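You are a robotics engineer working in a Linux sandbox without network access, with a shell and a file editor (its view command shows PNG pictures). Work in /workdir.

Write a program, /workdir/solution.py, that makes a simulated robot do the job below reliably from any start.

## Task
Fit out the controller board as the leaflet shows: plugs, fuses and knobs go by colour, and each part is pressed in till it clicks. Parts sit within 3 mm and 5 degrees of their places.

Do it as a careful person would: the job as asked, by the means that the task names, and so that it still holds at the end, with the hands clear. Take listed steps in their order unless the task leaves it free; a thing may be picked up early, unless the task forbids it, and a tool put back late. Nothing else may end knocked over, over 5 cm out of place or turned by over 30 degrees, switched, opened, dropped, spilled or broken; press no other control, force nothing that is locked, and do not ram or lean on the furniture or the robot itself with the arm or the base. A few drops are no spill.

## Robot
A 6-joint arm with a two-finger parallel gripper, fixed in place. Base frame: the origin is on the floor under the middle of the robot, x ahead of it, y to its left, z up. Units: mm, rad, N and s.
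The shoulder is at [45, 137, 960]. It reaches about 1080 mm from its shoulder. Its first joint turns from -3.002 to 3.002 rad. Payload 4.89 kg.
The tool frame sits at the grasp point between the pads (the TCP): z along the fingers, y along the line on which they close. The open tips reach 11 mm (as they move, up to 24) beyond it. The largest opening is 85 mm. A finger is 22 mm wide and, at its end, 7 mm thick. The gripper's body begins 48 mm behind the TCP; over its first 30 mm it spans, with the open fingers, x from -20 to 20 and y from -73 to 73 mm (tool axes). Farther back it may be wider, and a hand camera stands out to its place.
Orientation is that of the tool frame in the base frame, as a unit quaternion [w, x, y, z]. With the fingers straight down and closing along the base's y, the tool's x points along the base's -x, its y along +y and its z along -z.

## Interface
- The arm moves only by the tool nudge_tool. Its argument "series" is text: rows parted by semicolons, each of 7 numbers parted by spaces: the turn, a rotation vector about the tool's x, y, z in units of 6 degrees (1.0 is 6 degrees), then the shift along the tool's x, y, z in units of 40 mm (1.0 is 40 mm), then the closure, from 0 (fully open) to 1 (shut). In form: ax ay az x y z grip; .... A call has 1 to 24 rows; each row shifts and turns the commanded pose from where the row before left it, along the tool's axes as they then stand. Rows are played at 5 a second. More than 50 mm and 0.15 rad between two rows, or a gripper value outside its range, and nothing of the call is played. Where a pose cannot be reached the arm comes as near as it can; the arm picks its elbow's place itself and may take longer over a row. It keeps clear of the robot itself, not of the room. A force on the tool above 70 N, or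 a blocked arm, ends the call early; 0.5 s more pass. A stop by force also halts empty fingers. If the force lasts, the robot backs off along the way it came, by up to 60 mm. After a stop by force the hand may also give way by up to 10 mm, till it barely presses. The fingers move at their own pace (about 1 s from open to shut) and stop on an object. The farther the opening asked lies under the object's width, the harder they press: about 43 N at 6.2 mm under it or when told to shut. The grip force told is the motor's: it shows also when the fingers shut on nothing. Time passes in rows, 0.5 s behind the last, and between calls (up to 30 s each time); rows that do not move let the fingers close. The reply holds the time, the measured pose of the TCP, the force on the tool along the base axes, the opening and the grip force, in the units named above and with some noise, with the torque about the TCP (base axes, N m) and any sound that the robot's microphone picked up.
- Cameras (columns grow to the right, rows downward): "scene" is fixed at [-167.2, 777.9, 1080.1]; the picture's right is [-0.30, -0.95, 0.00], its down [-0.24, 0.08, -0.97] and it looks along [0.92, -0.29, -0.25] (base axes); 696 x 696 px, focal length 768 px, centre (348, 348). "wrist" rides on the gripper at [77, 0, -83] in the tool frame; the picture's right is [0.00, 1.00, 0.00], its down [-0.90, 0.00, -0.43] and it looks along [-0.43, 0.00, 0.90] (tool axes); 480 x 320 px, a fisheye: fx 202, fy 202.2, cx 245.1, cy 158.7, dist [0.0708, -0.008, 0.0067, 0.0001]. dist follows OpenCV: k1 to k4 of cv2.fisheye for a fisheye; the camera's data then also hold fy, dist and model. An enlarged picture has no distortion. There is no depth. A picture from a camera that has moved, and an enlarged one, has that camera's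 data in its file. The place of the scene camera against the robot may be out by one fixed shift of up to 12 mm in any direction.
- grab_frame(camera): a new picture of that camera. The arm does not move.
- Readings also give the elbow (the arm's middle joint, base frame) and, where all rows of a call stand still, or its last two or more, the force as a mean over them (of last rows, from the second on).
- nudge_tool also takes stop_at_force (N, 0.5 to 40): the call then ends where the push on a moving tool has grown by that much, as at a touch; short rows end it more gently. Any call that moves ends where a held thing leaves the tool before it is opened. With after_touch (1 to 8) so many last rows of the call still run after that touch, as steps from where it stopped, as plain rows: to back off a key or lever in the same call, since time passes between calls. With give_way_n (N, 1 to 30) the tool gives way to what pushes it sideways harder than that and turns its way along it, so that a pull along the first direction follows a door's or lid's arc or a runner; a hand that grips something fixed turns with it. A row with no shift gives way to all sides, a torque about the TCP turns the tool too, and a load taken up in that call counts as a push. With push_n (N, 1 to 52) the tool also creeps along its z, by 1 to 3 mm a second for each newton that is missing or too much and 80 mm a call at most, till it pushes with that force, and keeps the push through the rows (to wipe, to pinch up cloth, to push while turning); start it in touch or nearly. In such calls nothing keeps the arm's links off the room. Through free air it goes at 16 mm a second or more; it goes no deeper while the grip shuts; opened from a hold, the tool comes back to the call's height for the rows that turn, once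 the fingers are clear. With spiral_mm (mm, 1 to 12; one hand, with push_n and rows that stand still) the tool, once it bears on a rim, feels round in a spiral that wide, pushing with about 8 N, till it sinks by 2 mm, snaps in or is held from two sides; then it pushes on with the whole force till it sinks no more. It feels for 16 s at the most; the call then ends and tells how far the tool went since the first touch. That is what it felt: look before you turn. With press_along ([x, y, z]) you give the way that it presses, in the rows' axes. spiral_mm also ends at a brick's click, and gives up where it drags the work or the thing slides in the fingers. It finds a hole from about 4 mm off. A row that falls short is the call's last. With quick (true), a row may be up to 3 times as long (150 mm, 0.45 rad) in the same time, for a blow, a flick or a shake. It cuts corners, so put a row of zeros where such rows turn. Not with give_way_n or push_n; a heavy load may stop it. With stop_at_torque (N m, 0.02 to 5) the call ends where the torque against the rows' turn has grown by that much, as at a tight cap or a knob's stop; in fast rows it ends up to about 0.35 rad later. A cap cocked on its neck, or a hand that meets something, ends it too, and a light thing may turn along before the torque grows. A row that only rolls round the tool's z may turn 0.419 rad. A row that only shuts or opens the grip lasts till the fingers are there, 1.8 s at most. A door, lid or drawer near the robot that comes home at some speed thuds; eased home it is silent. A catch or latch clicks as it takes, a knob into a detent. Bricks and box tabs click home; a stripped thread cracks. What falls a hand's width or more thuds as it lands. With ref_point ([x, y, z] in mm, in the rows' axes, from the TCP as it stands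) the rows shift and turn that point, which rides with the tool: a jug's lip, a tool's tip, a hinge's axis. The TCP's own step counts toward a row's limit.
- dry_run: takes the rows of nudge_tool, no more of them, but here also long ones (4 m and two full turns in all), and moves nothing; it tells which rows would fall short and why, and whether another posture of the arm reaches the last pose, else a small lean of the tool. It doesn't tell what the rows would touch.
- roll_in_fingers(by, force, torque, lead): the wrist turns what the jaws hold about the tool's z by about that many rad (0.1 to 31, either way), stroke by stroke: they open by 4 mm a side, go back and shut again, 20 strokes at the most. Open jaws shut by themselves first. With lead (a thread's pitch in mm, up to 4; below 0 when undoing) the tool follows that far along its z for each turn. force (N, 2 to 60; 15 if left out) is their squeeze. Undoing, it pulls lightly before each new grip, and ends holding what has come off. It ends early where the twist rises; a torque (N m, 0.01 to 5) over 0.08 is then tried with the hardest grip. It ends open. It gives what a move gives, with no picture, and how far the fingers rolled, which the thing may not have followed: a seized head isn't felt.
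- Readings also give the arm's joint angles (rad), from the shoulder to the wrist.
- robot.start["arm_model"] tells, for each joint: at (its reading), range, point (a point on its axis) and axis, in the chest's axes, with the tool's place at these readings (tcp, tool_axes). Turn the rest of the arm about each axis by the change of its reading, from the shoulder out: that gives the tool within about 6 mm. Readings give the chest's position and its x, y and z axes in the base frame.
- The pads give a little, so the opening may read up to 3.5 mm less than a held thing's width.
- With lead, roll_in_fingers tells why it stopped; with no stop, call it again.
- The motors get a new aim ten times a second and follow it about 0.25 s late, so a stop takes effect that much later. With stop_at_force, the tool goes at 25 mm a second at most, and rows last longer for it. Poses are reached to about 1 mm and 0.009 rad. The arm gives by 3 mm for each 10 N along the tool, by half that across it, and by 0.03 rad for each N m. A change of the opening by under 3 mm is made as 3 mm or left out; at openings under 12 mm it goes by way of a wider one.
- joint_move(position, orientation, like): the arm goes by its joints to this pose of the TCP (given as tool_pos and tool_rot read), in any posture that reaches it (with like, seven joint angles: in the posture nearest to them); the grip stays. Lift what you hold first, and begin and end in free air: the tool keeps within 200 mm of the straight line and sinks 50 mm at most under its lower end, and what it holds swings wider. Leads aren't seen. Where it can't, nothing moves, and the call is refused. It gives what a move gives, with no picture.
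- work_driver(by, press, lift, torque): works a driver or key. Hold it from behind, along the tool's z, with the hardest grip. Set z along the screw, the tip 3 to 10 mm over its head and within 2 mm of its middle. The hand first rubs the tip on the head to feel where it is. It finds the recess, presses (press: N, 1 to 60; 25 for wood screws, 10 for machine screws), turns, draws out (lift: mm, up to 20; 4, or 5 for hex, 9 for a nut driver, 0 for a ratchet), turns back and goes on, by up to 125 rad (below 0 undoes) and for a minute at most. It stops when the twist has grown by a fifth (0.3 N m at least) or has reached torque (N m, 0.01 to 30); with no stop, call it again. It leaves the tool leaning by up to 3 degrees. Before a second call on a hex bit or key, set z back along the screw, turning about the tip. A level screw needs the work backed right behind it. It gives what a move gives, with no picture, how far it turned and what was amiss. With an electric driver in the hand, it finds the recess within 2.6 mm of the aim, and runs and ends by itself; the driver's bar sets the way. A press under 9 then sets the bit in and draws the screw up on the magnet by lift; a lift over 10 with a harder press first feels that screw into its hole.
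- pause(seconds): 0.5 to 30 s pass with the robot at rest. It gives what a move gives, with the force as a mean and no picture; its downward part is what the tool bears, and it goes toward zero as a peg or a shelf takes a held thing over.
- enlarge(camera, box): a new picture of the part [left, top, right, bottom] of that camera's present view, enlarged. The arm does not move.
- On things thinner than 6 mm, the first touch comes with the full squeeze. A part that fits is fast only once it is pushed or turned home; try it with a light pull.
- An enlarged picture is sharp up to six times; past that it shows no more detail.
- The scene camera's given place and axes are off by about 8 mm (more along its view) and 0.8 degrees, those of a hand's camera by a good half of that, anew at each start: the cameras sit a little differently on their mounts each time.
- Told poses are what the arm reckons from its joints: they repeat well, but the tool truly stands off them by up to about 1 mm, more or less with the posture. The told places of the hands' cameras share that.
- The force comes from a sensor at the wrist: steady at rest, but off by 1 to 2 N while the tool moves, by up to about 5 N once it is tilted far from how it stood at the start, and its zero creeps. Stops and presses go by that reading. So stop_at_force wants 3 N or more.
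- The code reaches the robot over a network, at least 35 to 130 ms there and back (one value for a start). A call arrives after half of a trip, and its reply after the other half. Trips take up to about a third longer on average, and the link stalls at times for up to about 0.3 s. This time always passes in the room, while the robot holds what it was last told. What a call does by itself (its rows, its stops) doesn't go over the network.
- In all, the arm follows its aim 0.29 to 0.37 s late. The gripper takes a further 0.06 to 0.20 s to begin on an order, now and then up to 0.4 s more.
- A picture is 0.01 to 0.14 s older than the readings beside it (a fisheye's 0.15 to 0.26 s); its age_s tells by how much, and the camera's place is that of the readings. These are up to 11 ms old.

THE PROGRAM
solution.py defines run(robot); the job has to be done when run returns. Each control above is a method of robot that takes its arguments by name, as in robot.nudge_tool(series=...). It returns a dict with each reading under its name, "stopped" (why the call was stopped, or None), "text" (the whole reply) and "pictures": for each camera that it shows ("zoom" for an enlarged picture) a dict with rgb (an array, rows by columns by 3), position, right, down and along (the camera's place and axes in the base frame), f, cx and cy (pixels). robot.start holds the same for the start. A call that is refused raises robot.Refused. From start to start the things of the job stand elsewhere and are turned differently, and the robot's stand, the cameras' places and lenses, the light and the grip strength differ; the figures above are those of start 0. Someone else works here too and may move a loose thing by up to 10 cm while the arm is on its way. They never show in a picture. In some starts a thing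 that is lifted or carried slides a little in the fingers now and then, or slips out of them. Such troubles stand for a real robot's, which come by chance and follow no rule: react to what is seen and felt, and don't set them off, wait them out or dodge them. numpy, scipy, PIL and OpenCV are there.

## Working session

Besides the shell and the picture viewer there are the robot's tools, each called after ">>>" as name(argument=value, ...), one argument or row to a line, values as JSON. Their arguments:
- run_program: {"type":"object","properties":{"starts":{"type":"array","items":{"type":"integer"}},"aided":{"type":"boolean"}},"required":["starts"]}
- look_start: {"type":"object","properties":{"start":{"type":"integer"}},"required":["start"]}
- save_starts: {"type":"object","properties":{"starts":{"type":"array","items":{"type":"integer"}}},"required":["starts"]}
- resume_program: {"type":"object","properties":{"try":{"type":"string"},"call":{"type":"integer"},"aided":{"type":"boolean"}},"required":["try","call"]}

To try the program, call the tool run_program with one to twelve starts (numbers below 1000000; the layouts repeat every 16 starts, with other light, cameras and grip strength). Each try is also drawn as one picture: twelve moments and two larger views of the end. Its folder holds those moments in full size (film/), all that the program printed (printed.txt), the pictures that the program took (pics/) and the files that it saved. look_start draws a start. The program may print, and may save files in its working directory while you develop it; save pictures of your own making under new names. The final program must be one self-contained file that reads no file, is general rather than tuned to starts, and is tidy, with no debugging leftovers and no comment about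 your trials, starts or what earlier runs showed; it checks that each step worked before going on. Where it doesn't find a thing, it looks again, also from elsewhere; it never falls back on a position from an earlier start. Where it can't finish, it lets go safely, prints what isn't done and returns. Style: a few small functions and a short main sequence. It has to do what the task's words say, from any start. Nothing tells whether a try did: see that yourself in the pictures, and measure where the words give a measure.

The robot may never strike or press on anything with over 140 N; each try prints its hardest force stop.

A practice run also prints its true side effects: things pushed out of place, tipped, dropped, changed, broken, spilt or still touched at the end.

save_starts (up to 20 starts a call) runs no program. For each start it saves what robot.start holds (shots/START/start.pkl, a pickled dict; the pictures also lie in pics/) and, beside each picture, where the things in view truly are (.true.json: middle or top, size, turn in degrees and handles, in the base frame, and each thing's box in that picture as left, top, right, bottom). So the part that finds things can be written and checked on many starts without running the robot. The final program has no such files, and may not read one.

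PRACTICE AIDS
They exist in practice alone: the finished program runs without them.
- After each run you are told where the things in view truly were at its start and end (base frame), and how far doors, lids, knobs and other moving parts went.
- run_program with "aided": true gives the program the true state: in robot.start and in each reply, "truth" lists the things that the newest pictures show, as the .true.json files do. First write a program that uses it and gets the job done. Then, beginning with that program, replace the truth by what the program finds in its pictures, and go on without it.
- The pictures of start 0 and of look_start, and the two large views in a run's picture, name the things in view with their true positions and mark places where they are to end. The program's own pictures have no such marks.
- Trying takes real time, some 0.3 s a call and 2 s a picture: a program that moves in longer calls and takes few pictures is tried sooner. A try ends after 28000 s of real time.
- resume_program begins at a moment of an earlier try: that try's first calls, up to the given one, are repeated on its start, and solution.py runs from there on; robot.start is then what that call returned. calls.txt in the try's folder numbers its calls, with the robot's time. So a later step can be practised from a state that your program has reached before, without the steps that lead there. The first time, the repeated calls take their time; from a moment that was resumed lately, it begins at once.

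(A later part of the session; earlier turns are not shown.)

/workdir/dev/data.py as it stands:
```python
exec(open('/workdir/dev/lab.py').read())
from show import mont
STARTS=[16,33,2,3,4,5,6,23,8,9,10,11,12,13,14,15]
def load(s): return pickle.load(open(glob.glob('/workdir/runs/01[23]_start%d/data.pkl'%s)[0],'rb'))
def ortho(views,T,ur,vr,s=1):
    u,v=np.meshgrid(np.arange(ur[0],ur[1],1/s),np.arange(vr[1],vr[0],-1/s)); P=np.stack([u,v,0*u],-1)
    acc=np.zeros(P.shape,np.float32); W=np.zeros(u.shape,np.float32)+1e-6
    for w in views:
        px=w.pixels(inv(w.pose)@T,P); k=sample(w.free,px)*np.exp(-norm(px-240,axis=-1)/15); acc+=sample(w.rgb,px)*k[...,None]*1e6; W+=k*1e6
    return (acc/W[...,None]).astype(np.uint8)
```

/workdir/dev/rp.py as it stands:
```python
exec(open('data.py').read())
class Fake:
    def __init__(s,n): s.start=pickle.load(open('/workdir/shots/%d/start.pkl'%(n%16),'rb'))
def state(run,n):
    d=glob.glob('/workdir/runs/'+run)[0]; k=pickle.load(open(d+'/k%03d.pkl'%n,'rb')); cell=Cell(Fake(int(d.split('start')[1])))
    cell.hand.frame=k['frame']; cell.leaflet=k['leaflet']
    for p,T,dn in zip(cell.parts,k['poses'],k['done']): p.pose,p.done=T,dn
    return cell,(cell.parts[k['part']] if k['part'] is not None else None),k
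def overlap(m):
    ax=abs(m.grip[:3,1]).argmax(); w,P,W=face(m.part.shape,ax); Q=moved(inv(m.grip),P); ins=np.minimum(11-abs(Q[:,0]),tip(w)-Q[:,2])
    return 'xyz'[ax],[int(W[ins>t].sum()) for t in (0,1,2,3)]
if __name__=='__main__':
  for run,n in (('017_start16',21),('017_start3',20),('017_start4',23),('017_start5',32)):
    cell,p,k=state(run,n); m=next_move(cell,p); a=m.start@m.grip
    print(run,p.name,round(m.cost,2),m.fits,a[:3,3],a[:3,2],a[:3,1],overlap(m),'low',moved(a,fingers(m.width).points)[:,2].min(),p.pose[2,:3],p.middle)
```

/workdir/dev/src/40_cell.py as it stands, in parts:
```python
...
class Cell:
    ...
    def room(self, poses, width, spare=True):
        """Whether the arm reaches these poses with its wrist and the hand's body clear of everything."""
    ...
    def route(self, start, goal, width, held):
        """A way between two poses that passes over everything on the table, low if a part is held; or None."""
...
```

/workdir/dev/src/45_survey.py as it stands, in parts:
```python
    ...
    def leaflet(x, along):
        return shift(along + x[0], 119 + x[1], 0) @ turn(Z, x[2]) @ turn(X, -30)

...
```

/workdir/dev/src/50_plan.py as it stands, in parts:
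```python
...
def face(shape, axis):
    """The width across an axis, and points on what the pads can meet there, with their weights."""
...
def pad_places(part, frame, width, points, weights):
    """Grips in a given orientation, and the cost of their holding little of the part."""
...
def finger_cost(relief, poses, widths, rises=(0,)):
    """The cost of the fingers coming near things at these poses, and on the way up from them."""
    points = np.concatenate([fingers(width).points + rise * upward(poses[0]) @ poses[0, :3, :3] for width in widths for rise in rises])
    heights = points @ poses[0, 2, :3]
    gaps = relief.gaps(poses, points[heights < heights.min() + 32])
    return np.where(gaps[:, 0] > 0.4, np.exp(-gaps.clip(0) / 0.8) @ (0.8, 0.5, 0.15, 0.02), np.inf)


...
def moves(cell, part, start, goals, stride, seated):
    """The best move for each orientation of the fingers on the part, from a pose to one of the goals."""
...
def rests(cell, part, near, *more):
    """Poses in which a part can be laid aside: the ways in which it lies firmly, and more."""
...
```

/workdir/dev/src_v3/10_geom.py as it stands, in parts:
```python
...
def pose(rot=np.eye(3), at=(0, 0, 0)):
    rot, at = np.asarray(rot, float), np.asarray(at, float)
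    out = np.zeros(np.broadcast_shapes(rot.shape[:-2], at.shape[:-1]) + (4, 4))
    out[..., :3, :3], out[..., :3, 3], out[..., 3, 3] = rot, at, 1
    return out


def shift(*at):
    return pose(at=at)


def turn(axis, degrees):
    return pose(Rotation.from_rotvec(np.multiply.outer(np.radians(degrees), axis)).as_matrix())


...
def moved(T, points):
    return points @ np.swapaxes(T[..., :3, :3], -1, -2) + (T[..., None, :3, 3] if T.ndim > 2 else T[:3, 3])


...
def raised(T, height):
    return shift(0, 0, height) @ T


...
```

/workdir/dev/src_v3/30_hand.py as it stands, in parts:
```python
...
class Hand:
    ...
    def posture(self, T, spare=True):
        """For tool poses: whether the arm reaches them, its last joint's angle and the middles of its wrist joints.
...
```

```bash
cd /workdir/runs; for s in 208 209 211 212; do grep -q "pressed.* 0$" 020_start$s/log.txt && { echo == $s; grep -B9 -A12 "pressed.* 0$" 020_start$s/log.txt | grep -vE "keep.*board" | cut -c1-130 | head -34; }; done; grep -B12 "fingers' way" 020_start209/log.txt | cut -c1-140;  grep -B12 "grip missed" 020_start211/log.txt | cut -c1-140
```

```text
== 208
 344.1       . 25  [-58.5   54.73  75.72] F [ 2.33 -1.06  2.4 ] w 13.9  
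 345.0       . 25  [-58.43  54.8   75.82] F [ 2.26 -1.13  1.8 ] w 13.9  
 345.0 in hand [0.93] [ 0.14  0.58 -0.01 -0.02 -0.02  0.  ]
 345.0       keep 13 hand
 345.0 board 0.83 [0.06 0.51 0.04]
 348.6       . 21 {'stop_at_force': 4} [-58.17  55.11  59.62] F [ 1.41 -1.13  2.5 ] w 13.9 stopped in row 14: the force on the too
 348.6 touch [0.44 0.45 6.16]
 351.2       . 15 {'stop_at_force': 24} [-57.82  55.18  59.12] F [ 1.7  -1.98  4.8 ] w 13.9 stopped in row 10: the force on the to
 351.2 pressed [0.79 0.52 5.66] 0
 353.1       . 6  [-59.3   54.12  74.32] F [ 2.12 -1.41  1.2 ] w 13.9  
 353.1 in hand [0.91, 0.86] [ 0.33  0.07  0.05  0.01 -0.05  0.02]
 353.1       keep 15 hand
 353.1 board 0.88 [0.02 0.32 0.07]
 357.3       . 20 {'stop_at_force': 4} [-59.17  55.24  60.12] F [ 1.56 -0.99  2.9 ] w 13.9 stopped in row 13: the force on the too
 357.3 touch [-0.24  0.74  6.7 ]
 361.2       . 16 {'stop_at_force': 26} [-58.18  54.95  52.52] F [-0.5  -6.86 27.5 ] w 13.9  {'heard': 'snap'}
 361.2 pressed [ 0.75  0.46 -0.9 ] 1
 363.7       . 1  [-58.11  54.88  52.72] F [ 2.4  -1.13  1.7 ] w 18.9  
 365.3       . 4  [-59.45  54.81  68.92] F [ 1.98 -1.56  1.  ] w 18.9  
 367.3       . 1  [-59.31  54.81  68.92] F [ 1.91 -1.77  0.9 ] w 84.8  
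== 209
 293.3       keep 10 hand
 295.8       . 6  [-56.32  55.1   74.95] F [0.57 0.14 1.3 ] w 13.9  
 295.8 in hand [0.83] [-0.19 -0.09 -0.28 -0.01 -0.08  0.01]
 295.8       keep 11 hand
 295.8 board 0.81 [0.26 0.06 0.02]
 299.7       . 21 {'stop_at_force': 4} [-56.94  55.    59.55] F [0.92 0.35 2.3 ] w 13.9 stopped in row 16: the force on the tool c
 299.7 touch [-0.27  0.06  5.67]
 302.0       . 14 {'stop_at_force': 24} [-56.87  54.79  59.15] F [0.71 0.14 4.5 ] w 13.9 stopped in row 9: the force on the tool c
 302.0 pressed [-0.19 -0.15  5.27] 0
 303.9       . 6  [-56.66  54.86  74.35] F [ 1.06 -0.35  0.9 ] w 13.9  
 303.9 in hand [0.88, 0.86] [ 0.12 -0.02 -0.11 -0.02 -0.05  0.02]
 303.9       keep 13 hand
 303.9 board 0.85 [-0.19 -0.01  0.03]
 308.1       . 20 {'stop_at_force': 4} [-56.56  55.01  59.25] F [ 0.35 -0.35  2.6 ] w 13.9 stopped in row 15: the force on the too
 308.1 touch [0.25 0.12 5.23]
 311.6       . 15 {'stop_at_force': 26} [-56.42  55.29  51.95] F [ 1.42 -2.69  4.  ] w 13.9 stopped in row 14: the force on the to
 311.6 pressed [ 0.39  0.4  -2.07] 1
 313.1       . 1  [-56.42  55.15  52.05] F [0.99 0.14 1.6 ] w 18.8  
 314.6       . 4  [-56.63  55.22  81.25] F [ 0.21 -0.07  1.5 ] w 18.8  
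 316.8       . 1  [-56.63  55.22  81.05] F [0.57 0.   1.5 ] w 85.1  
1786.2       . 16  [ 97.01   7.33 119.05] F [0.56 0.71 0.1 ] w 85.1  
1786.2       keep 107 inspect0
1786.2 inspect purple card [60. 18. 45.] 338 0.49 [-5.77 -1.01 28.83 -0.07  3.01 -0.01]
1786.2       keep 108 inspect
1786.2 move purple card (0.14, True, 14, array([80., 24., 24.]), [29, 40], 0.6)
1790.2       . 1  [ 96.94   7.4  119.05] F [0.71 0.85 0.  ] w 20.8  
1795.8       . 40  [ 90.77  18.07 105.95] F [0.85 0.85 0.1 ] w 20.8  
1799.7       . 40  [87.37 22.87 94.05] F [0.56 0.71 0.3 ] w 20.8  
1799.7 before 0.38 [-0.26  0.25  0.63]
1799.7       keep 109 before
1801.7       . 6 {'stop_at_force': 6} [86.17 21.67 79.75] F [2.05 3.04 2.9 ] w 20.8  
1803.2       . 8 {'stop_at_force': 5} [86.17 21.67 77.15] F [ 1.06  3.89 -0.8 ] w 21.1 stopped in row 4: the force on the tool changed by as
1803.2 TROUBLE purple card something is in the fingers' way
2428.7 inspect yellow fuse [-273.  -28.    9.] 699 0.91 [ 0.04 -0.13  0.28  0.01  0.    0.  ]
2428.7       keep 151 inspect
2428.7 move yellow fuse (2.85, False, 19, array([-128.,  -35.,   10.]), [0, 0], -0.0)
2437.3       . 1  [-259.51   18.13   76.8 ] F [-0.35 -1.48 -2.6 ] w 26.0  
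2442.8       . 27  [-275.41  -28.47   62.  ] F [-0.07  0.92 -1.1 ] w 26.0  
2444.1       . 27  [-275.27  -28.47   61.8 ] F [-0.14  1.13 -1.5 ] w 26.0  
2444.1 before 0.98 [ 0.34 -0.21  0.28]
2444.1       keep 152 before
2446.1       . 6 {'stop_at_force': 6} [-274.98  -28.19   45.8 ] F [-0.35  0.49 -1.2 ] w 26.0  
2448.2       . 7 {'stop_at_force': 5} [-275.41  -29.74   33.7 ] F [ 0.07  0.78 -0.9 ] w 26.0  
2450.0       . 1  [-275.41  -29.46   35.1 ] F [-0.78 -0.64  3.2 ] w 0.0  
2450.0 gripped 0.0 [ 0.53 -0.42 -1.26 -0.   -0.01 -0.  ]
2450.0 TROUBLE yellow fuse the grip missed
```

```bash
cd /workdir; ls runs/020_start208 | grep -v pkl; ls runs/020_start208/film; ls runs/00* -d | head -20; ls runs/002_start0/pics 2>/dev/null | head -40 | tr '\n' ' '
```

```text
calls.txt
film
film.png
log.txt
pics
printed.txt
solution.py
00_0s.png
01_51s.png
02_154s.png
03_250s.png
04_401s.png
05_770s.png
06_957s.png
07_1313s.png
08_1628s.png
09_2008s.png
10_2742s.png
11_2949s.png
runs/002_start1
runs/003_start0
runs/004_start0
runs/005_start0
runs/006_start0
runs/007_start0
runs/007_start1
runs/007_start20
runs/007_start7
runs/008_start1
runs/008_start20
runs/008_start37
runs/008_start7
runs/009_start0
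```

View /workdir/runs/020_start208/film.png

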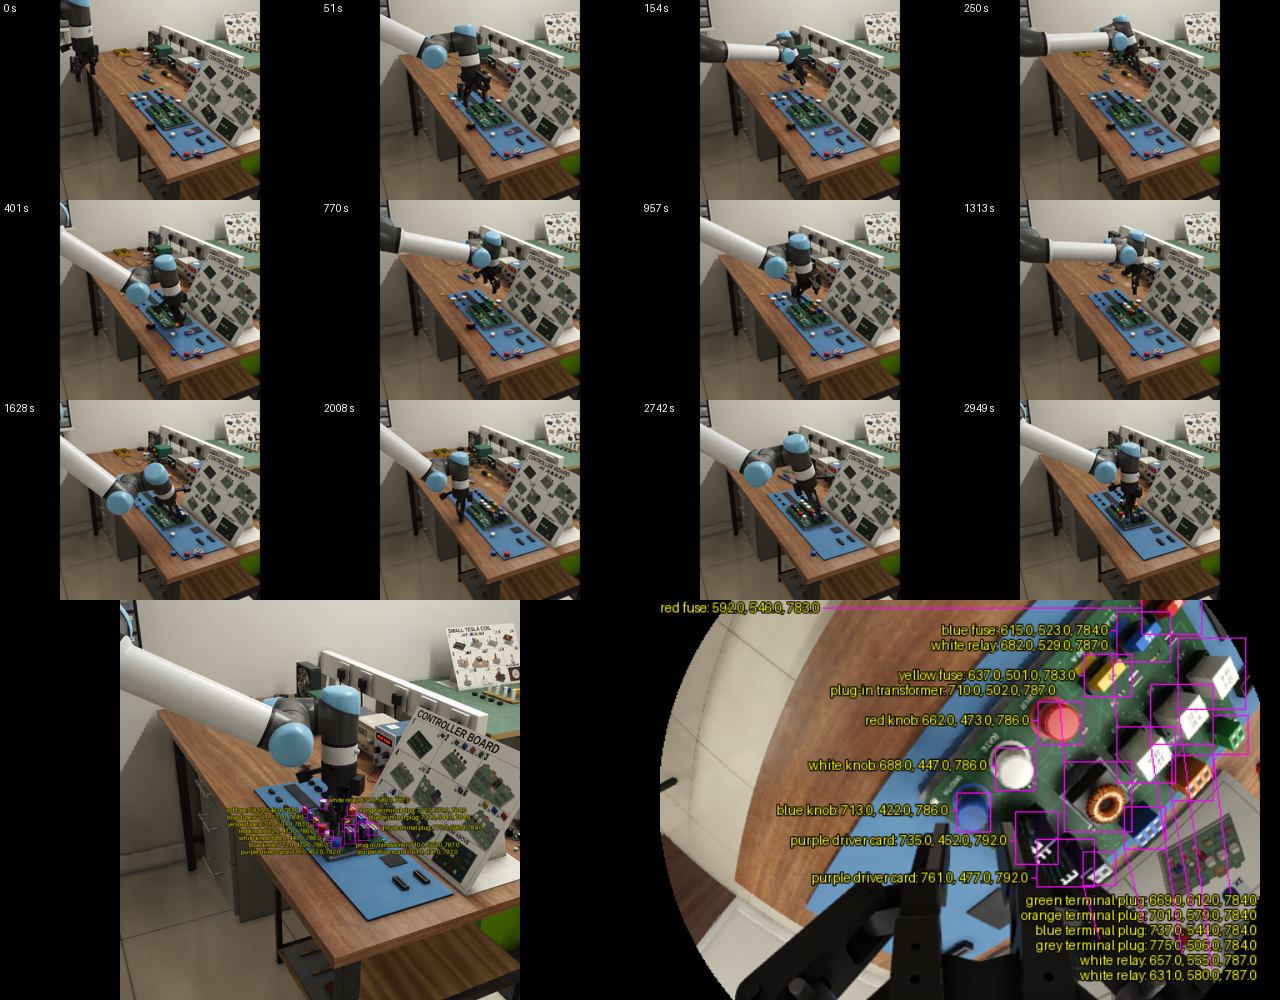

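```bash
cd /workdir/dev; export OMP_NUM_THREADS=1 OPENBLAS_NUM_THREADS=1; cat > /tmp/d.py <<'EOF'
exec(open('rp.py').read().split("if __name__")[0])
cell,p,k=state('020_start211',28); p.pose=k['T']; cell.map(p); print(p.pose[:3,:3],moved(inv(cell.hand.frame),cell.hand.shoulder),cell.leaflet[:3,3])
rs=list(rests(cell,p,p.middle))
ms=sorted(moves(cell,p,p.pose,raised(p.pose,1)[None],5,False),key=lambda m:m.cost)
print(len(ms))
for m in ms[:12]:
    a=m.start@m.grip; print(round(m.cost,2),m.width,a[:3,2],a[:3,0],[bool(cell.room(raised(a,h)[None],m.width+7)[0]) for h in (0,15,30,60,100)],cell.hand.posture(a)[1].round(2))
n=0
for r in rs[:36]:
    ms=sorted(moves(cell,p,p.pose,raised(r,1)@p.spins,15,False),key=lambda m:m.cost)
    ok=[cell.route(m.start@m.grip,m.goal@m.grip,m.width,m.held) is not None for m in ms[:20]]
    if ms: print(r[:3,3].round(),r[:3,2].round(1),len(ms),sum(ok))
EOF
python3 /tmp/d.py
```

```text
[[-0.33  0.01  0.94]
 [ 0.94 -0.    0.33]
 [ 0.    1.   -0.01]] [-176.9 -758.   209.7] [131.06 119.5    0.  ]
0
```

```bash
cd /workdir/dev; export OMP_NUM_THREADS=1 OPENBLAS_NUM_THREADS=1; cat > /tmp/d.py <<'EOF'
exec(open('rp.py').read().split("if __name__")[0])
cell,p,k=state('020_start211',28); p.pose=k['T']; cell.map(p); h=cell.hand; print(h.arm,h.wrist,h.length,h.side,h.inset)
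for axis in (0,2):
  width, points, weights = face(p.shape, axis)
  square = shift(*points.mean(0)) @ (turn(Z, 90), np.eye(4), turn(X, 90))[axis] @ DOWN
  for flip in (0,180):
    out=[]
    for a in range(-180,180,10):
        fr=square@turn(Y,a)@turn(Z,flip); T=p.pose@fr@shift(0,0,-tip(width)-4)
        if T[2,2]<-0.35:
            f,roll,j=h.posture(T); st=norm(moved(h.frame,j[2])-h.shoulder)
            g,c=pad_places(p,fr,width,points,weights); fc=finger_cost(cell.relief,p.pose@g,(width,width+7),(0,10))
            out.append('%d:%d r%.1f %s%s %.1f'%(np.degrees(np.arccos(-T[2,2]))*np.sign(T[1,2]),st,roll,'F'*int(f),'R'*int(cell.room(T[None],width+7)[0]),(fc+c).min()))
    print(axis,flip,' | '.join(out))
EOF
python3 /tmp/d.py
```

```text
816.9492862838863 99.99296429575627 242.122761677685 134.02179 127.03677
0 0 -60:1001 r-2.6  0.1 | -50:974 r-2.4  0.1 | -40:949 r-2.3  0.1 | -30:927 r-2.2  0.1 | -20:906 r-2.2  0.1 | -10:886 r-2.1  0.1 | 0:868 r-2.1  0.0 | 9:853 r-2.0  0.1 | 19:840 r-2.0  0.1 | 29:831 r-2.0  0.1 | 39:825 r-2.0  0.1 | 49:824 r-2.0  0.1 | 59:828 r-2.0  0.1
0 180 -60:1001 r0.6  0.1 | -50:974 r0.7  0.1 | -40:949 r0.8  0.1 | -30:927 r0.9  0.1 | -20:906 r1.0  0.1 | -10:886 r1.0  0.1 | 0:868 r1.1  0.0 | 9:853 r1.1  0.1 | 19:840 r1.2  0.1 | 29:831 r1.2  0.1 | 39:825 r1.2  0.1 | 49:824 r1.2  0.1 | 59:828 r1.1  0.1
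2 0 0:867 r2.7  0.1 | 10:823 r2.6  0.1 | 20:782 r2.6 F 0.1 | 30:748 r2.7 F 0.2 | 40:722 r2.7 F 0.2 | 50:706 r2.7 F 0.2 | 60:704 r2.8 F 0.2 | -59:1136 r2.9  0.2 | -49:1097 r2.9  0.2 | -39:1054 r2.8  0.2 | -29:1008 r2.8  0.2 | -19:961 r2.7  0.1 | -9:914 r2.7  0.1
2 180 0:867 r-0.5  0.1 | 10:823 r-0.5  0.1 | 20:782 r-0.5 F 0.1 | 30:748 r-0.5 F 0.2 | 40:722 r-0.5 F 0.2 | 50:706 r-0.4 F 0.2 | 60:704 r-0.3 F 0.2 | -59:1136 r-0.2  0.2 | -49:1097 r-0.3  0.2 | -39:1054 r-0.3  0.2 | -29:1008 r-0.4  0.2 | -19:961 r-0.4  0.1 | -9:914 r-0.5  0.1
```

```bash
cd /workdir/dev; wc -l src/*.py; cat src/10_geom.py src/20_things.py src/25_view.py
```

```text
  140 src/10_geom.py
  131 src/20_things.py
  132 src/25_view.py
  141 src/27_find.py
  125 src/30_hand.py
   81 src/40_cell.py
  115 src/45_survey.py
  184 src/50_plan.py
  174 src/60_act.py
   60 src/90_run.py
 1283 total
import copy
import functools
import itertools

import cv2
import numpy as np
from scipy.spatial.transform import Rotation

inv, norm = np.linalg.inv, np.linalg.norm
X, Y, Z = np.eye(3)


# ---------------------------------------------------------------- poses (4 x 4 matrices, mm)

def pose(rot=np.eye(3), at=(0, 0, 0)):
    rot, at = np.asarray(rot, float), np.asarray(at, float)
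    out = np.zeros(np.broadcast_shapes(rot.shape[:-2], at.shape[:-1]) + (4, 4))
    out[..., :3, :3], out[..., :3, 3], out[..., 3, 3] = rot, at, 1
    return out


def shift(*at):
    return pose(at=at)


def turn(axis, degrees):
    return pose(Rotation.from_rotvec(np.multiply.outer(np.radians(degrees), axis)).as_matrix())


def step(vector):
    """The pose given by a shift and a rotation vector."""
    return pose(Rotation.from_rotvec(vector[..., 3:]).as_matrix(), vector[..., :3])


def unstep(T):
    return np.concatenate([T[..., :3, 3], Rotation.from_matrix(T[..., :3, :3]).as_rotvec()], -1)


def moved(T, points):
    return points @ np.swapaxes(T[..., :3, :3], -1, -2) + (T[..., None, :3, 3] if T.ndim > 2 else T[:3, 3])


def spaced(low, high, gap):
    """Middles of equal pieces, about gap long."""
    count = max(1, round((high - low) / gap))
    return low + (np.arange(count) + 0.5) * (high - low) / count


def raised(T, height):
    return shift(0, 0, height) @ T


# ---------------------------------------------------------------- shapes

class Solid:
    """An upright prism: a box (size x, y) or a cylinder (size is its diameter), from z = low to high.
    One that is not exact only stands for the bulk of something more intricate."""

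    def __init__(self, size, low, high, at=(0, 0), colour=None, exact=True):
        self.round, self.colour, self.low, self.high, self.exact = np.isscalar(size), colour, low, high, exact
        half = np.ones(2) * size / 2
        angles = np.arange(20) * np.pi / 10
        ring = np.c_[np.cos(angles), np.sin(angles)] if self.round else [(1, 1), (-1, 1), (-1, -1), (1, -1)]
        self.ring = np.c_[ring * half + at, np.zeros(len(ring))]
        self.sides = np.roll(self.ring, -1, 0) - self.ring
        self.normals = np.cross(self.sides, Z) / norm(self.sides, axis=1)[:, None]
        self.planes = np.r_[np.c_[self.normals, -(self.normals * self.ring).sum(1)], [[0, 0, 1, -high], [0, 0, -1, low]]]
        self.corners = np.r_[self.ring + low * Z, self.ring + high * Z]
        self.middle, self.half = np.r_[at, (low + high) / 2], np.r_[half, (high - low) / 2]

    def edges(self, gap):
        """Rows: a point, its edge's direction, both faces' normals, whether it shows only in outline, whether it is exact."""
        for i, (corner, side, normal) in enumerate(zip(self.ring, self.sides, self.normals)):
            length = norm(side)
            for z, face in ((self.low, -Z), (self.high, Z))[int(self.low == self.high):]:
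                for s in spaced(0, length, gap):
                    yield np.r_[corner + side * s / length + z * Z, side / length, normal, face, 0, self.exact]
            if self.high - self.low > gap:
                for z in spaced(self.low, self.high, gap):
                    yield np.r_[corner + z * Z, Z, normal, self.normals[i - 1], self.round, self.exact]

    def skin(self, gap):
        """Rows: a point of the surface and its normal times the area that it stands for."""
        rim = self.ring.copy()
        if self.round:
            rim = self.ring[::2]
        heights = spaced(self.low, self.high, gap)
        for corner, side in zip(rim, np.roll(rim, -1, 0) - rim):
            shares = spaced(0, norm(side), gap) / norm(side)
            area = np.cross(side, Z) * (self.high - self.low) / len(shares) / len(heights)
            yield from (np.r_[corner + side * s + z * Z, area] for s in shares for z in heights)
        xs, ys = (spaced(-h, h, gap) for h in self.half[:2])
        area = 4 * self.half[0] * self.half[1] / len(xs) / len(ys)
        for x, y, side in itertools.product(xs, ys, (-1, 1)):
            if not self.round or np.hypot(x, y) < self.half[0]:
                yield np.r_[self.middle + (x, y, side * self.half[2]), side * area * Z]


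class Shape:
    """A rigid thing made of solids."""

    def __init__(self, solids, gap=1.5):
        self.solids, self.gap = solids, gap
        self.planes = np.concatenate([s.planes for s in solids])
        self.firsts = np.cumsum([0] + [len(s.planes) for s in solids[:-1]])
        self.middles, self.halves = np.array([s.middle for s in solids]), np.array([s.half for s in solids])
        low, high = (self.middles - self.halves).min(0), (self.middles + self.halves).max(0)
        self.middle, self.size = (low + high) / 2, high - low
        self.edges = np.array([row for s in solids for row in s.edges(gap)])
        self.edges = self.edges[self.depth(self.edges[:, :3]) < 0.05]
        self.points = self.edges[:, :3]
        self.exposed = self.depth(self.points + 0.3 * (self.edges[:, 6:9] + self.edges[:, 9:12])) < -0.05
        skins = [(s.colour, np.array(list(s.skin(4)))) for s in solids if s.colour]
        self.skins = [(colour, skin[self.depth(skin[:, :3] + 0.01 * skin[:, 3:]) < 0]) for colour, skin in skins]

    def with_edges(self, kept=True):
        """The same shape with only those of these edges that are exact."""
        other = copy.copy(self)
        other.edges = self.edges[kept & (self.edges[:, 13] > 0)]
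        return other

    def depth(self, points):
        """How far points lie inside."""
        return -np.maximum.reduceat(points @ self.planes[:, :3].T + self.planes[:, 3], self.firsts, 1).min(1)

    def hides(self, points, eye):
        """Whether the shape stands between points and an eye."""
        height = points @ self.planes[:, :3].T + self.planes[:, 3] + 0.1
        slope = (eye - points) @ self.planes[:, :3].T + 1e-9
        enter = np.maximum.reduceat(np.where(slope < 0, -height / slope, 0), self.firsts, 1)
        leave = np.minimum.reduceat(np.where(slope > 0, -height / slope, 1), self.firsts, 1)
        return (np.maximum(enter, 0) < leave).any(1)

    def outline(self, eye):
        """Points and directions of the edges that show from an eye."""
        e = self.edges
        first, second = (((eye - e[:, :3]) * e[:, i:i + 3]).sum(1) > 0 for i in (6, 9))
        e = e[np.where(e[:, 12] > 0, first != second, first | second)]
        e = e[~self.hides(e[:, :3], eye)]
        return e[:, :3], e[:, 3:6]
# ---------------------------------------------------------------- the kit
# Work frame: on the table under the board's middle, x along the board toward the knobs, y toward the leaflet.
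# A part's frame: at the middle of its foot, z up as it sits on the board, x along its socket.

MAT, PCB = 6, 22


def on_board(points):
    return (abs(points[..., :2]) < (114, 79)).all(-1)


def row(size, base, height, xs, ys, colour=None):
    return [Solid(size, base, base + height, at, colour) for at in itertools.product(xs, ys)]


def plug(colour, width, poles):
    xs = (np.arange(poles) - (poles - 1) / 2) * 7.6
    return [Solid((width, 13.6), 8, 21.7, colour=colour), Solid((width - 3, 6.8), 0, 8, colour=colour),
            *row((4.2, 4.2), 21.7, 0, xs, (0,))]


def relay(colour):
    return [Solid((21.9, 16.7), 4, 29, colour=colour), *row((1.7, 0.7), 0, 4, (-7, 0, 7), (-5.5, 5.5))]


def fuse(colour):
    return [Solid((18.7, 5.2), 6.6, 17.4, colour=colour), Solid((19.2, 5.8), 17.4, 19.1, colour=colour),
            *row((5.1, 0.8), 0, 6.6, (-4.7, 4.7), (0,), "grey")]


def transformer(colour):
    return [Solid((29.7, 29.7), 4, 21, colour="black"), Solid(26, 23.5, 26, colour=colour, exact=False),
            Solid(21, 26, 28.5, colour=colour, exact=False)]


def card(colour):
    return [Solid((42, 1.6), 8, 38, colour=colour), Solid((34, 1.6), 0, 8), Solid((24, 13.6), 9, 35, colour="grey", exact=False)]


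def knob(colour):
    return [Solid(19.6, 0, 14.7, colour=colour), Solid(17.4, 14.7, 16, colour=colour), Solid(6.4, -0.15, 0)]


class Part:
    def __init__(self, kind, colour, x, y, z, *sizes):
        self.kind, self.colour, self.name = kind, colour, f"{colour} {kind.__name__}"
        self.shape, self.rough = (Shape(kind(colour, *sizes), gap) for gap in (1.2, 3.5))
        self.seat, self.pose, self.done, self.mishaps, self.shifts = shift(x, y, PCB + z), None, False, 0, 0
        self.lost, self.misses = None, []  # where it went missing, and where it was looked at in vain
        # The turns after which it fits as before, and those after which it only looks as before.
        self.spins = turn(Z, np.arange(0, 360, 30 if kind is knob else 180))
        self.looks = turn(Z, np.arange(0, 360, 90)) if kind is transformer else self.spins
        # How far it slides in by itself (the height left, at most), and a push that makes it click.
        self.entry, self.force = {knob: (5.5, 24), transformer: (2.3, 34)}.get(kind, (11, 24))

    @property
    def middle(self):
        return moved(self.pose, self.shape.middle)

    @property
    def sunk(self):
        """Whether it has dropped all the way into its socket."""
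        off = (inv(self.seat) @ self.pose)[:3]
        return norm(off[:2, 3]) < 2 and off[2, 3] < 2.4 and off[2, 2] > 0.99


def kit():
    """The parts in the leaflet's order, with their seats."""
    return [Part(plug, "green", -80, 55, 1, 16.1, 2), Part(plug, "orange", -34, 55, 1, 23.6, 3),
            Part(plug, "blue", 16, 55, 1, 23.6, 3), Part(plug, "grey", 70, 55, 1, 31.3, 4),
            Part(transformer, "copper", 27, 6, 0.4),
            *(Part(relay, "white", x, 6, 0.4) for x in (-12, -48, -84)),
            *(Part(card, "purple", 80, y, 1) for y in (24, -12)),
            *(Part(fuse, colour, x, -46, 1) for colour, x in (("red", -88), ("blue", -56), ("yellow", -24))),
            *(Part(knob, colour, x, -48, 6) for colour, x in (("red", 14), ("white", 50), ("blue", 86)))]


def plug_sockets(base, xs, y, more=0):
    return [Solid((width + more, 12.1 + more), base, base + 8.8, (x, y)) for width, x in zip((18.4, 26, 26, 33.6), xs)]


BOARD = Shape([Solid((214, 144), PCB - 1.6, PCB), *plug_sockets(PCB, (-80, -34, 16, 70), 55),
               *row((27.3, 22.3), PCB, 10.3, (-84, -48, -12), (6,)), *row((35.3, 35.3), PCB, 10.4, (27,), (6,)),
               *row((42, 7.5), PCB, 9, (80,), (24, -12)), *row((23.6, 9.8), PCB, 7.8, (-88, -56, -24), (-46,)),
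               *(solid for size, height in ((26, 0), (20.8, 0), ((13, 13), 6), (6, 16))
                 for solid in row(size, PCB, height, (14, 50, 86), (-48,)))], gap=3)
FLOORS = [Solid((640, 200), 0, MAT), Solid((222, 152), MAT, PCB - 2), BOARD.solids[0],
          *row((160, 36), MAT, 3, (-221,), (0,)), *row((46, 46), MAT, 3, (165,), (55,))]
HOLDERS = [*plug_sockets(MAT, (-280, -236, -192, -148), 62, 0.7), *row((24, 10.3), MAT, 8, (-275, -220, -165), (-62,)),
           *row((44.6, 7.6), MAT, 8.8, (250,), (68, 16))]
BYSTANDERS = [Solid((1200, 110), 0, 150, (0, 355)), Solid((200, 80), 0, 16, (-498, 102))]  # power supply and pliers


LEAFLET = Shape([Solid((420, 1.5), 0, 297)], gap=4)


class Relief:
    """The height of everything on the table, in half-millimetre cells: one layer for each sideways margin."""
    CORNER, CELLS = np.float32([-520, -260]), np.array([2000, 1200])

    def __init__(self, fixed, placed=(), margins=(0,)):
        heights = np.zeros(self.CELLS[::-1], np.float32)
        for solid, T in [*((solid, np.eye(4)) for solid in fixed), *placed]:
            cells = (moved(T, solid.corners)[:, :2] - self.CORNER) * 2
            low, high = (np.clip(bound, 0, self.CELLS - 1).astype(int) for bound in (cells.min(0), cells.max(0) + 1))
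            y, x = np.ogrid[low[1]:high[1] + 1, low[0]:high[0] + 1]
            top, bottom = np.inf, -np.inf
            for a, b, c, d in solid.planes @ inv(T) + (0, 0, 1e-6, 0):
                level = -(a * (x / 2 + self.CORNER[0]) + b * (y / 2 + self.CORNER[1]) + d) / c
                top, bottom = (np.minimum(top, level), bottom) if c > 0 else (top, np.maximum(bottom, level))
            patch = heights[low[1]:high[1] + 1, low[0]:high[0] + 1]
            np.maximum(patch, np.where(top >= bottom, top, 0), out=patch)
        discs = [cv2.getStructuringElement(cv2.MORPH_ELLIPSE, (round(margin * 2) * 2 + 1,) * 2) for margin in margins]
        self.layers = cv2.merge([cv2.dilate(heights, disc) for disc in discs])

    def under(self, points):
        """The heights under points, for each margin."""
        cells = ((points[..., :2] - self.CORNER) * 2).astype(np.float32).reshape(-1, points.shape[-2], 2)
        return cv2.remap(self.layers, cells, None, cv2.INTER_NEAREST, borderMode=cv2.BORDER_REPLICATE).reshape(*points.shape[:-1], -1)

    def gaps(self, poses, points):
        """For each pose and margin, how high the points stay over the relief."""
        gaps = [np.zeros((0, *self.layers.shape[2:]))]
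        for first in range(0, len(poses), 200):
            rows = poses[first:first + 200, :3].astype(np.float32).reshape(-1, 4)
            placed = (np.c_[points, np.ones(len(points))].astype(np.float32) @ rows.T).reshape(len(points), -1, 3)
            gaps.append((placed[..., 2:] - self.under(placed)).min(0))
        return np.concatenate(gaps)


FLOOR, FITTINGS = Relief(FLOORS), Relief(FLOORS + HOLDERS + BOARD.solids)
# ---------------------------------------------------------------- pictures

# Ranges of hue, saturation and value.
COLOURS = {"green": [((75, 165), (0.2, 1), (0.15, 1))],
           "orange": [((10, 42), (0.72, 1), (0.3, 1)), ((28, 43), (0.3, 1), (0.93, 1))],
           "copper": [((5, 38), (0.68, 1), (0.15, 1))],
           "yellow": [((43, 66), (0.3, 1), (0.3, 1))],
           "red": [((-25, 11), (0.35, 1), (0.15, 1))],
           "blue": [((212, 245), (0.28, 1), (0.15, 1)), ((200, 245), (0.66, 1), (0.15, 1))],
           "purple": [((250, 305), (0.2, 1), (0.15, 1))],
           "white": [((-30, 330), (0, 0.22), (0.55, 1))],
           "grey": [((-30, 330), (0, 0.19), (0.45, 1))],
           "black": [((-30, 330), (0, 0.25), (0, 0.5)), ((-30, 330), (0, 1), (0, 0.15))]}
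AKIN = [{"red", "orange", "copper", "yellow"}, {"blue", "purple"}]


def camera_pose(picture):
    return pose(np.c_[picture["right"], picture["down"], picture["along"]], picture["position"])


class View:
    """A picture without distortion, and where its camera stood."""

    def __init__(self, picture, frame=np.eye(4), error=np.eye(4)):
        self.pose = frame @ camera_pose(picture) @ error
        self.f, self.centre, self.rgb = picture["f"], np.array([picture["cx"], picture["cy"]]) - 0.5, picture["rgb"]
        self.free = np.ones(self.rgb.shape[:2], np.uint8)

    @property
    @functools.lru_cache(10)
    def soft(self):
        return cv2.GaussianBlur(np.sqrt(self.rgb / np.float32(255)), (0, 0), 1)

    def has(self, boxes):
        hsv = cv2.cvtColor(self.soft ** 2, cv2.COLOR_RGB2HSV)
        hsv[..., 0] = (hsv[..., 0] + 30) % 360 - 30
        return np.any([cv2.inRange(hsv, *np.array(box, float).T + [[-1e-4], [1e-4]]) for box in boxes], 0)

    @functools.lru_cache(40)
    def shows(self, colour):
        """Per pixel: 1 where it has the colour, -1 where it has another, 0 where it is too dark to tell."""
        lit = self.soft.max(2) ** 2 > max(min(box[2][0] for box in COLOURS[colour]), 0.15)
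        return cv2.GaussianBlur(np.where(self.has(COLOURS[colour]), 1, -1.0 * lit).astype(np.float32) * self.free, (0, 0), 1.5)

    @functools.lru_cache(12)
    def grain(self, blur):
        """Per pixel: the products xx, xy and yy of the picture's slopes, evened out and blurred."""
        x, y = (cv2.Sobel(self.soft, -1, *order) / 4 for order in ((1, 0), (0, 1)))
        products = np.stack([np.einsum("ijk,ijk->ij", a, b) for a, b in ((x, x), (x, y), (y, y))], -1)
        products *= (self.free / (products[..., 0] + products[..., 2] + 0.05 ** 2))[..., None]
        return cv2.GaussianBlur(products, (0, 0), blur) * np.float32(np.hypot(1, blur / 1.5))

    def sees(self, point):
        at = self.pixels(inv(self.pose), point[None])
        inside = (at > 25).all() and (at < np.array(self.free.shape[::-1]) - 25).all()
        return inside and sample(self.free, at + list(itertools.product(range(-24, 25, 8), repeat=2))).mean() > 0.4

    def pixels(self, T, points):
        """Where points of a thing show; T is its pose in the camera's frame."""
        points = moved(T, points)
        return self.centre + self.f * points[..., :2] / np.maximum(points[..., 2:], 1)

    def on_level(self, pixels, height):
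        """The points at a height that pixels show."""
        rays = np.c_[(pixels - self.centre) / self.f, np.ones(len(pixels))] @ self.pose[:3, :3].T
        return self.pose[:3, 3] + rays * (height - self.pose[2, 3]) / rays[:, 2:]

    def cover(self, solids, T, spared=()):
        """Leaves out what these solids hide, but for pixels in the spared ranges of colour."""
        free = np.ones_like(self.free)
        for solid in solids:
            corners = self.pixels(inv(self.pose) @ T, solid.corners)
            hull = cv2.convexHull(np.clip(corners, -9000, 9000).astype(np.int32))
            cv2.fillConvexPoly(free, hull, 0)
            cv2.polylines(free, [hull], True, 0, 9)
        if len(spared) and not free.all():
            free |= cv2.dilate(cv2.erode(self.has(spared).astype(np.uint8), np.ones((5, 5))), np.ones((7, 7)))
        self.free &= free


def sample(image, pixels):
    flat = pixels.astype(np.float32).reshape(-1, pixels.shape[-2], 2)
    return cv2.remap(image, flat, None, cv2.INTER_LINEAR).reshape(pixels.shape[:-1] + image.shape[2:])


def match_edges(view, shape, T, reach, slide=0):
    """For the shape's visible edges: points, normals in the picture, the nearby picture edges and their strength.
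    With slide, the outline as a whole is first shifted to where it fits best."""
    points, directions = shape.outline(inv(T)[:3, 3])
    if not len(points):
        return points, np.zeros((0, 2)), np.zeros((0, 2)), np.zeros(0)
    at = view.pixels(T, points)
    along = view.pixels(T, points + 0.1 * directions) - at
    along /= norm(along, axis=1, keepdims=True) + 1e-9
    normals, offsets = along[:, ::-1] * (1, -1), np.arange(-reach - slide - 1, reach + slide + 2)
    lines = at[:, None] + normals[:, None] * offsets[:, None]
    profiles = sum(sample(view.soft, lines + along[:, None] * aside) for aside in (-2, 0, 2)) / 3
    usable = sample(view.free, lines)
    slopes = norm(profiles[:, 2:] - profiles[:, :-2], axis=2) * (usable[:, 2:] * usable[:, :-2] > 0.9)
    offsets, rows = offsets[1:-1], np.arange(len(points))
    shifts = np.array([s for s in itertools.product(range(-slide, slide + 1, 2), repeat=2) if np.hypot(*s) <= slide])
    across = np.round(shifts @ normals.T).astype(int)
    expected = across[np.minimum(slopes, 0.1)[rows, across + reach + slide].sum(1).argmax()]
    peaks = np.pad((slopes[:, 1:-1] >= slopes[:, 2:]) & (slopes[:, 1:-1] > slopes[:, :-2]), ((0, 0), (1, 1)))
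    apart = (offsets - expected[:, None]) / reach
    best = (np.minimum(slopes, 0.12) * peaks * (abs(apart) < 1) * np.exp(-1.4 * apart ** 2)).argmax(1)
    before, top, after = (slopes[rows, best + i] for i in (-1, 0, 1))
    found = offsets[best] + np.clip(0.5 * (before - after) / np.minimum(before - 2 * top + after, -1e-6), -1, 1)
    strength = peaks[rows, best] * (top > 0.02) * np.minimum(top / 0.08, 1)
    seen = usable[:, reach + slide + 1] > 0.9
    return points[seen], normals[seen], (at + normals * found[:, None])[seen], strength[seen]


def fit_edges(shape, views, place, doubt, reaches=(10, 7, 5, 4, 3, 3), slide=0):
    """The numbers x at which the shape, put at place(x, view) before each camera, lies on the pictures' edges,
    and the share of its outline that is then borne out. doubt tells how far each number may be from zero."""
    x = np.zeros(len(doubt))
    for round_, reach in enumerate(reaches):
        matches = [match_edges(view, shape, place(x, view), reach, slide * (round_ < 2)) for view in views]

        def misses(x):
            return np.concatenate([((view.pixels(place(x, view), points) - found) * normals).sum(1)
                                   for view, (points, normals, found, _) in zip(views, matches)])

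        strength, miss = np.concatenate([match[3] for match in matches]), misses(x)
        slopes = np.stack([misses(x + nudge) - miss for nudge in np.diag(doubt) * 1e-3], 1) * 1e3
        change = np.zeros(len(x))
        for softness in (reach + slide * (round_ < 2), reach / 2, reach / 4, reach / 4):
            weights = 0.1 * strength / (1 + ((miss + slopes @ change) / softness) ** 2)
            change = -np.linalg.solve(slopes.T * weights @ slopes + np.eye(len(x)), slopes.T * weights @ miss + x / doubt)
        x = x + change * doubt
    return x, (strength * (abs(misses(x)) < 1.5)).sum() / max(len(strength), 20)
```

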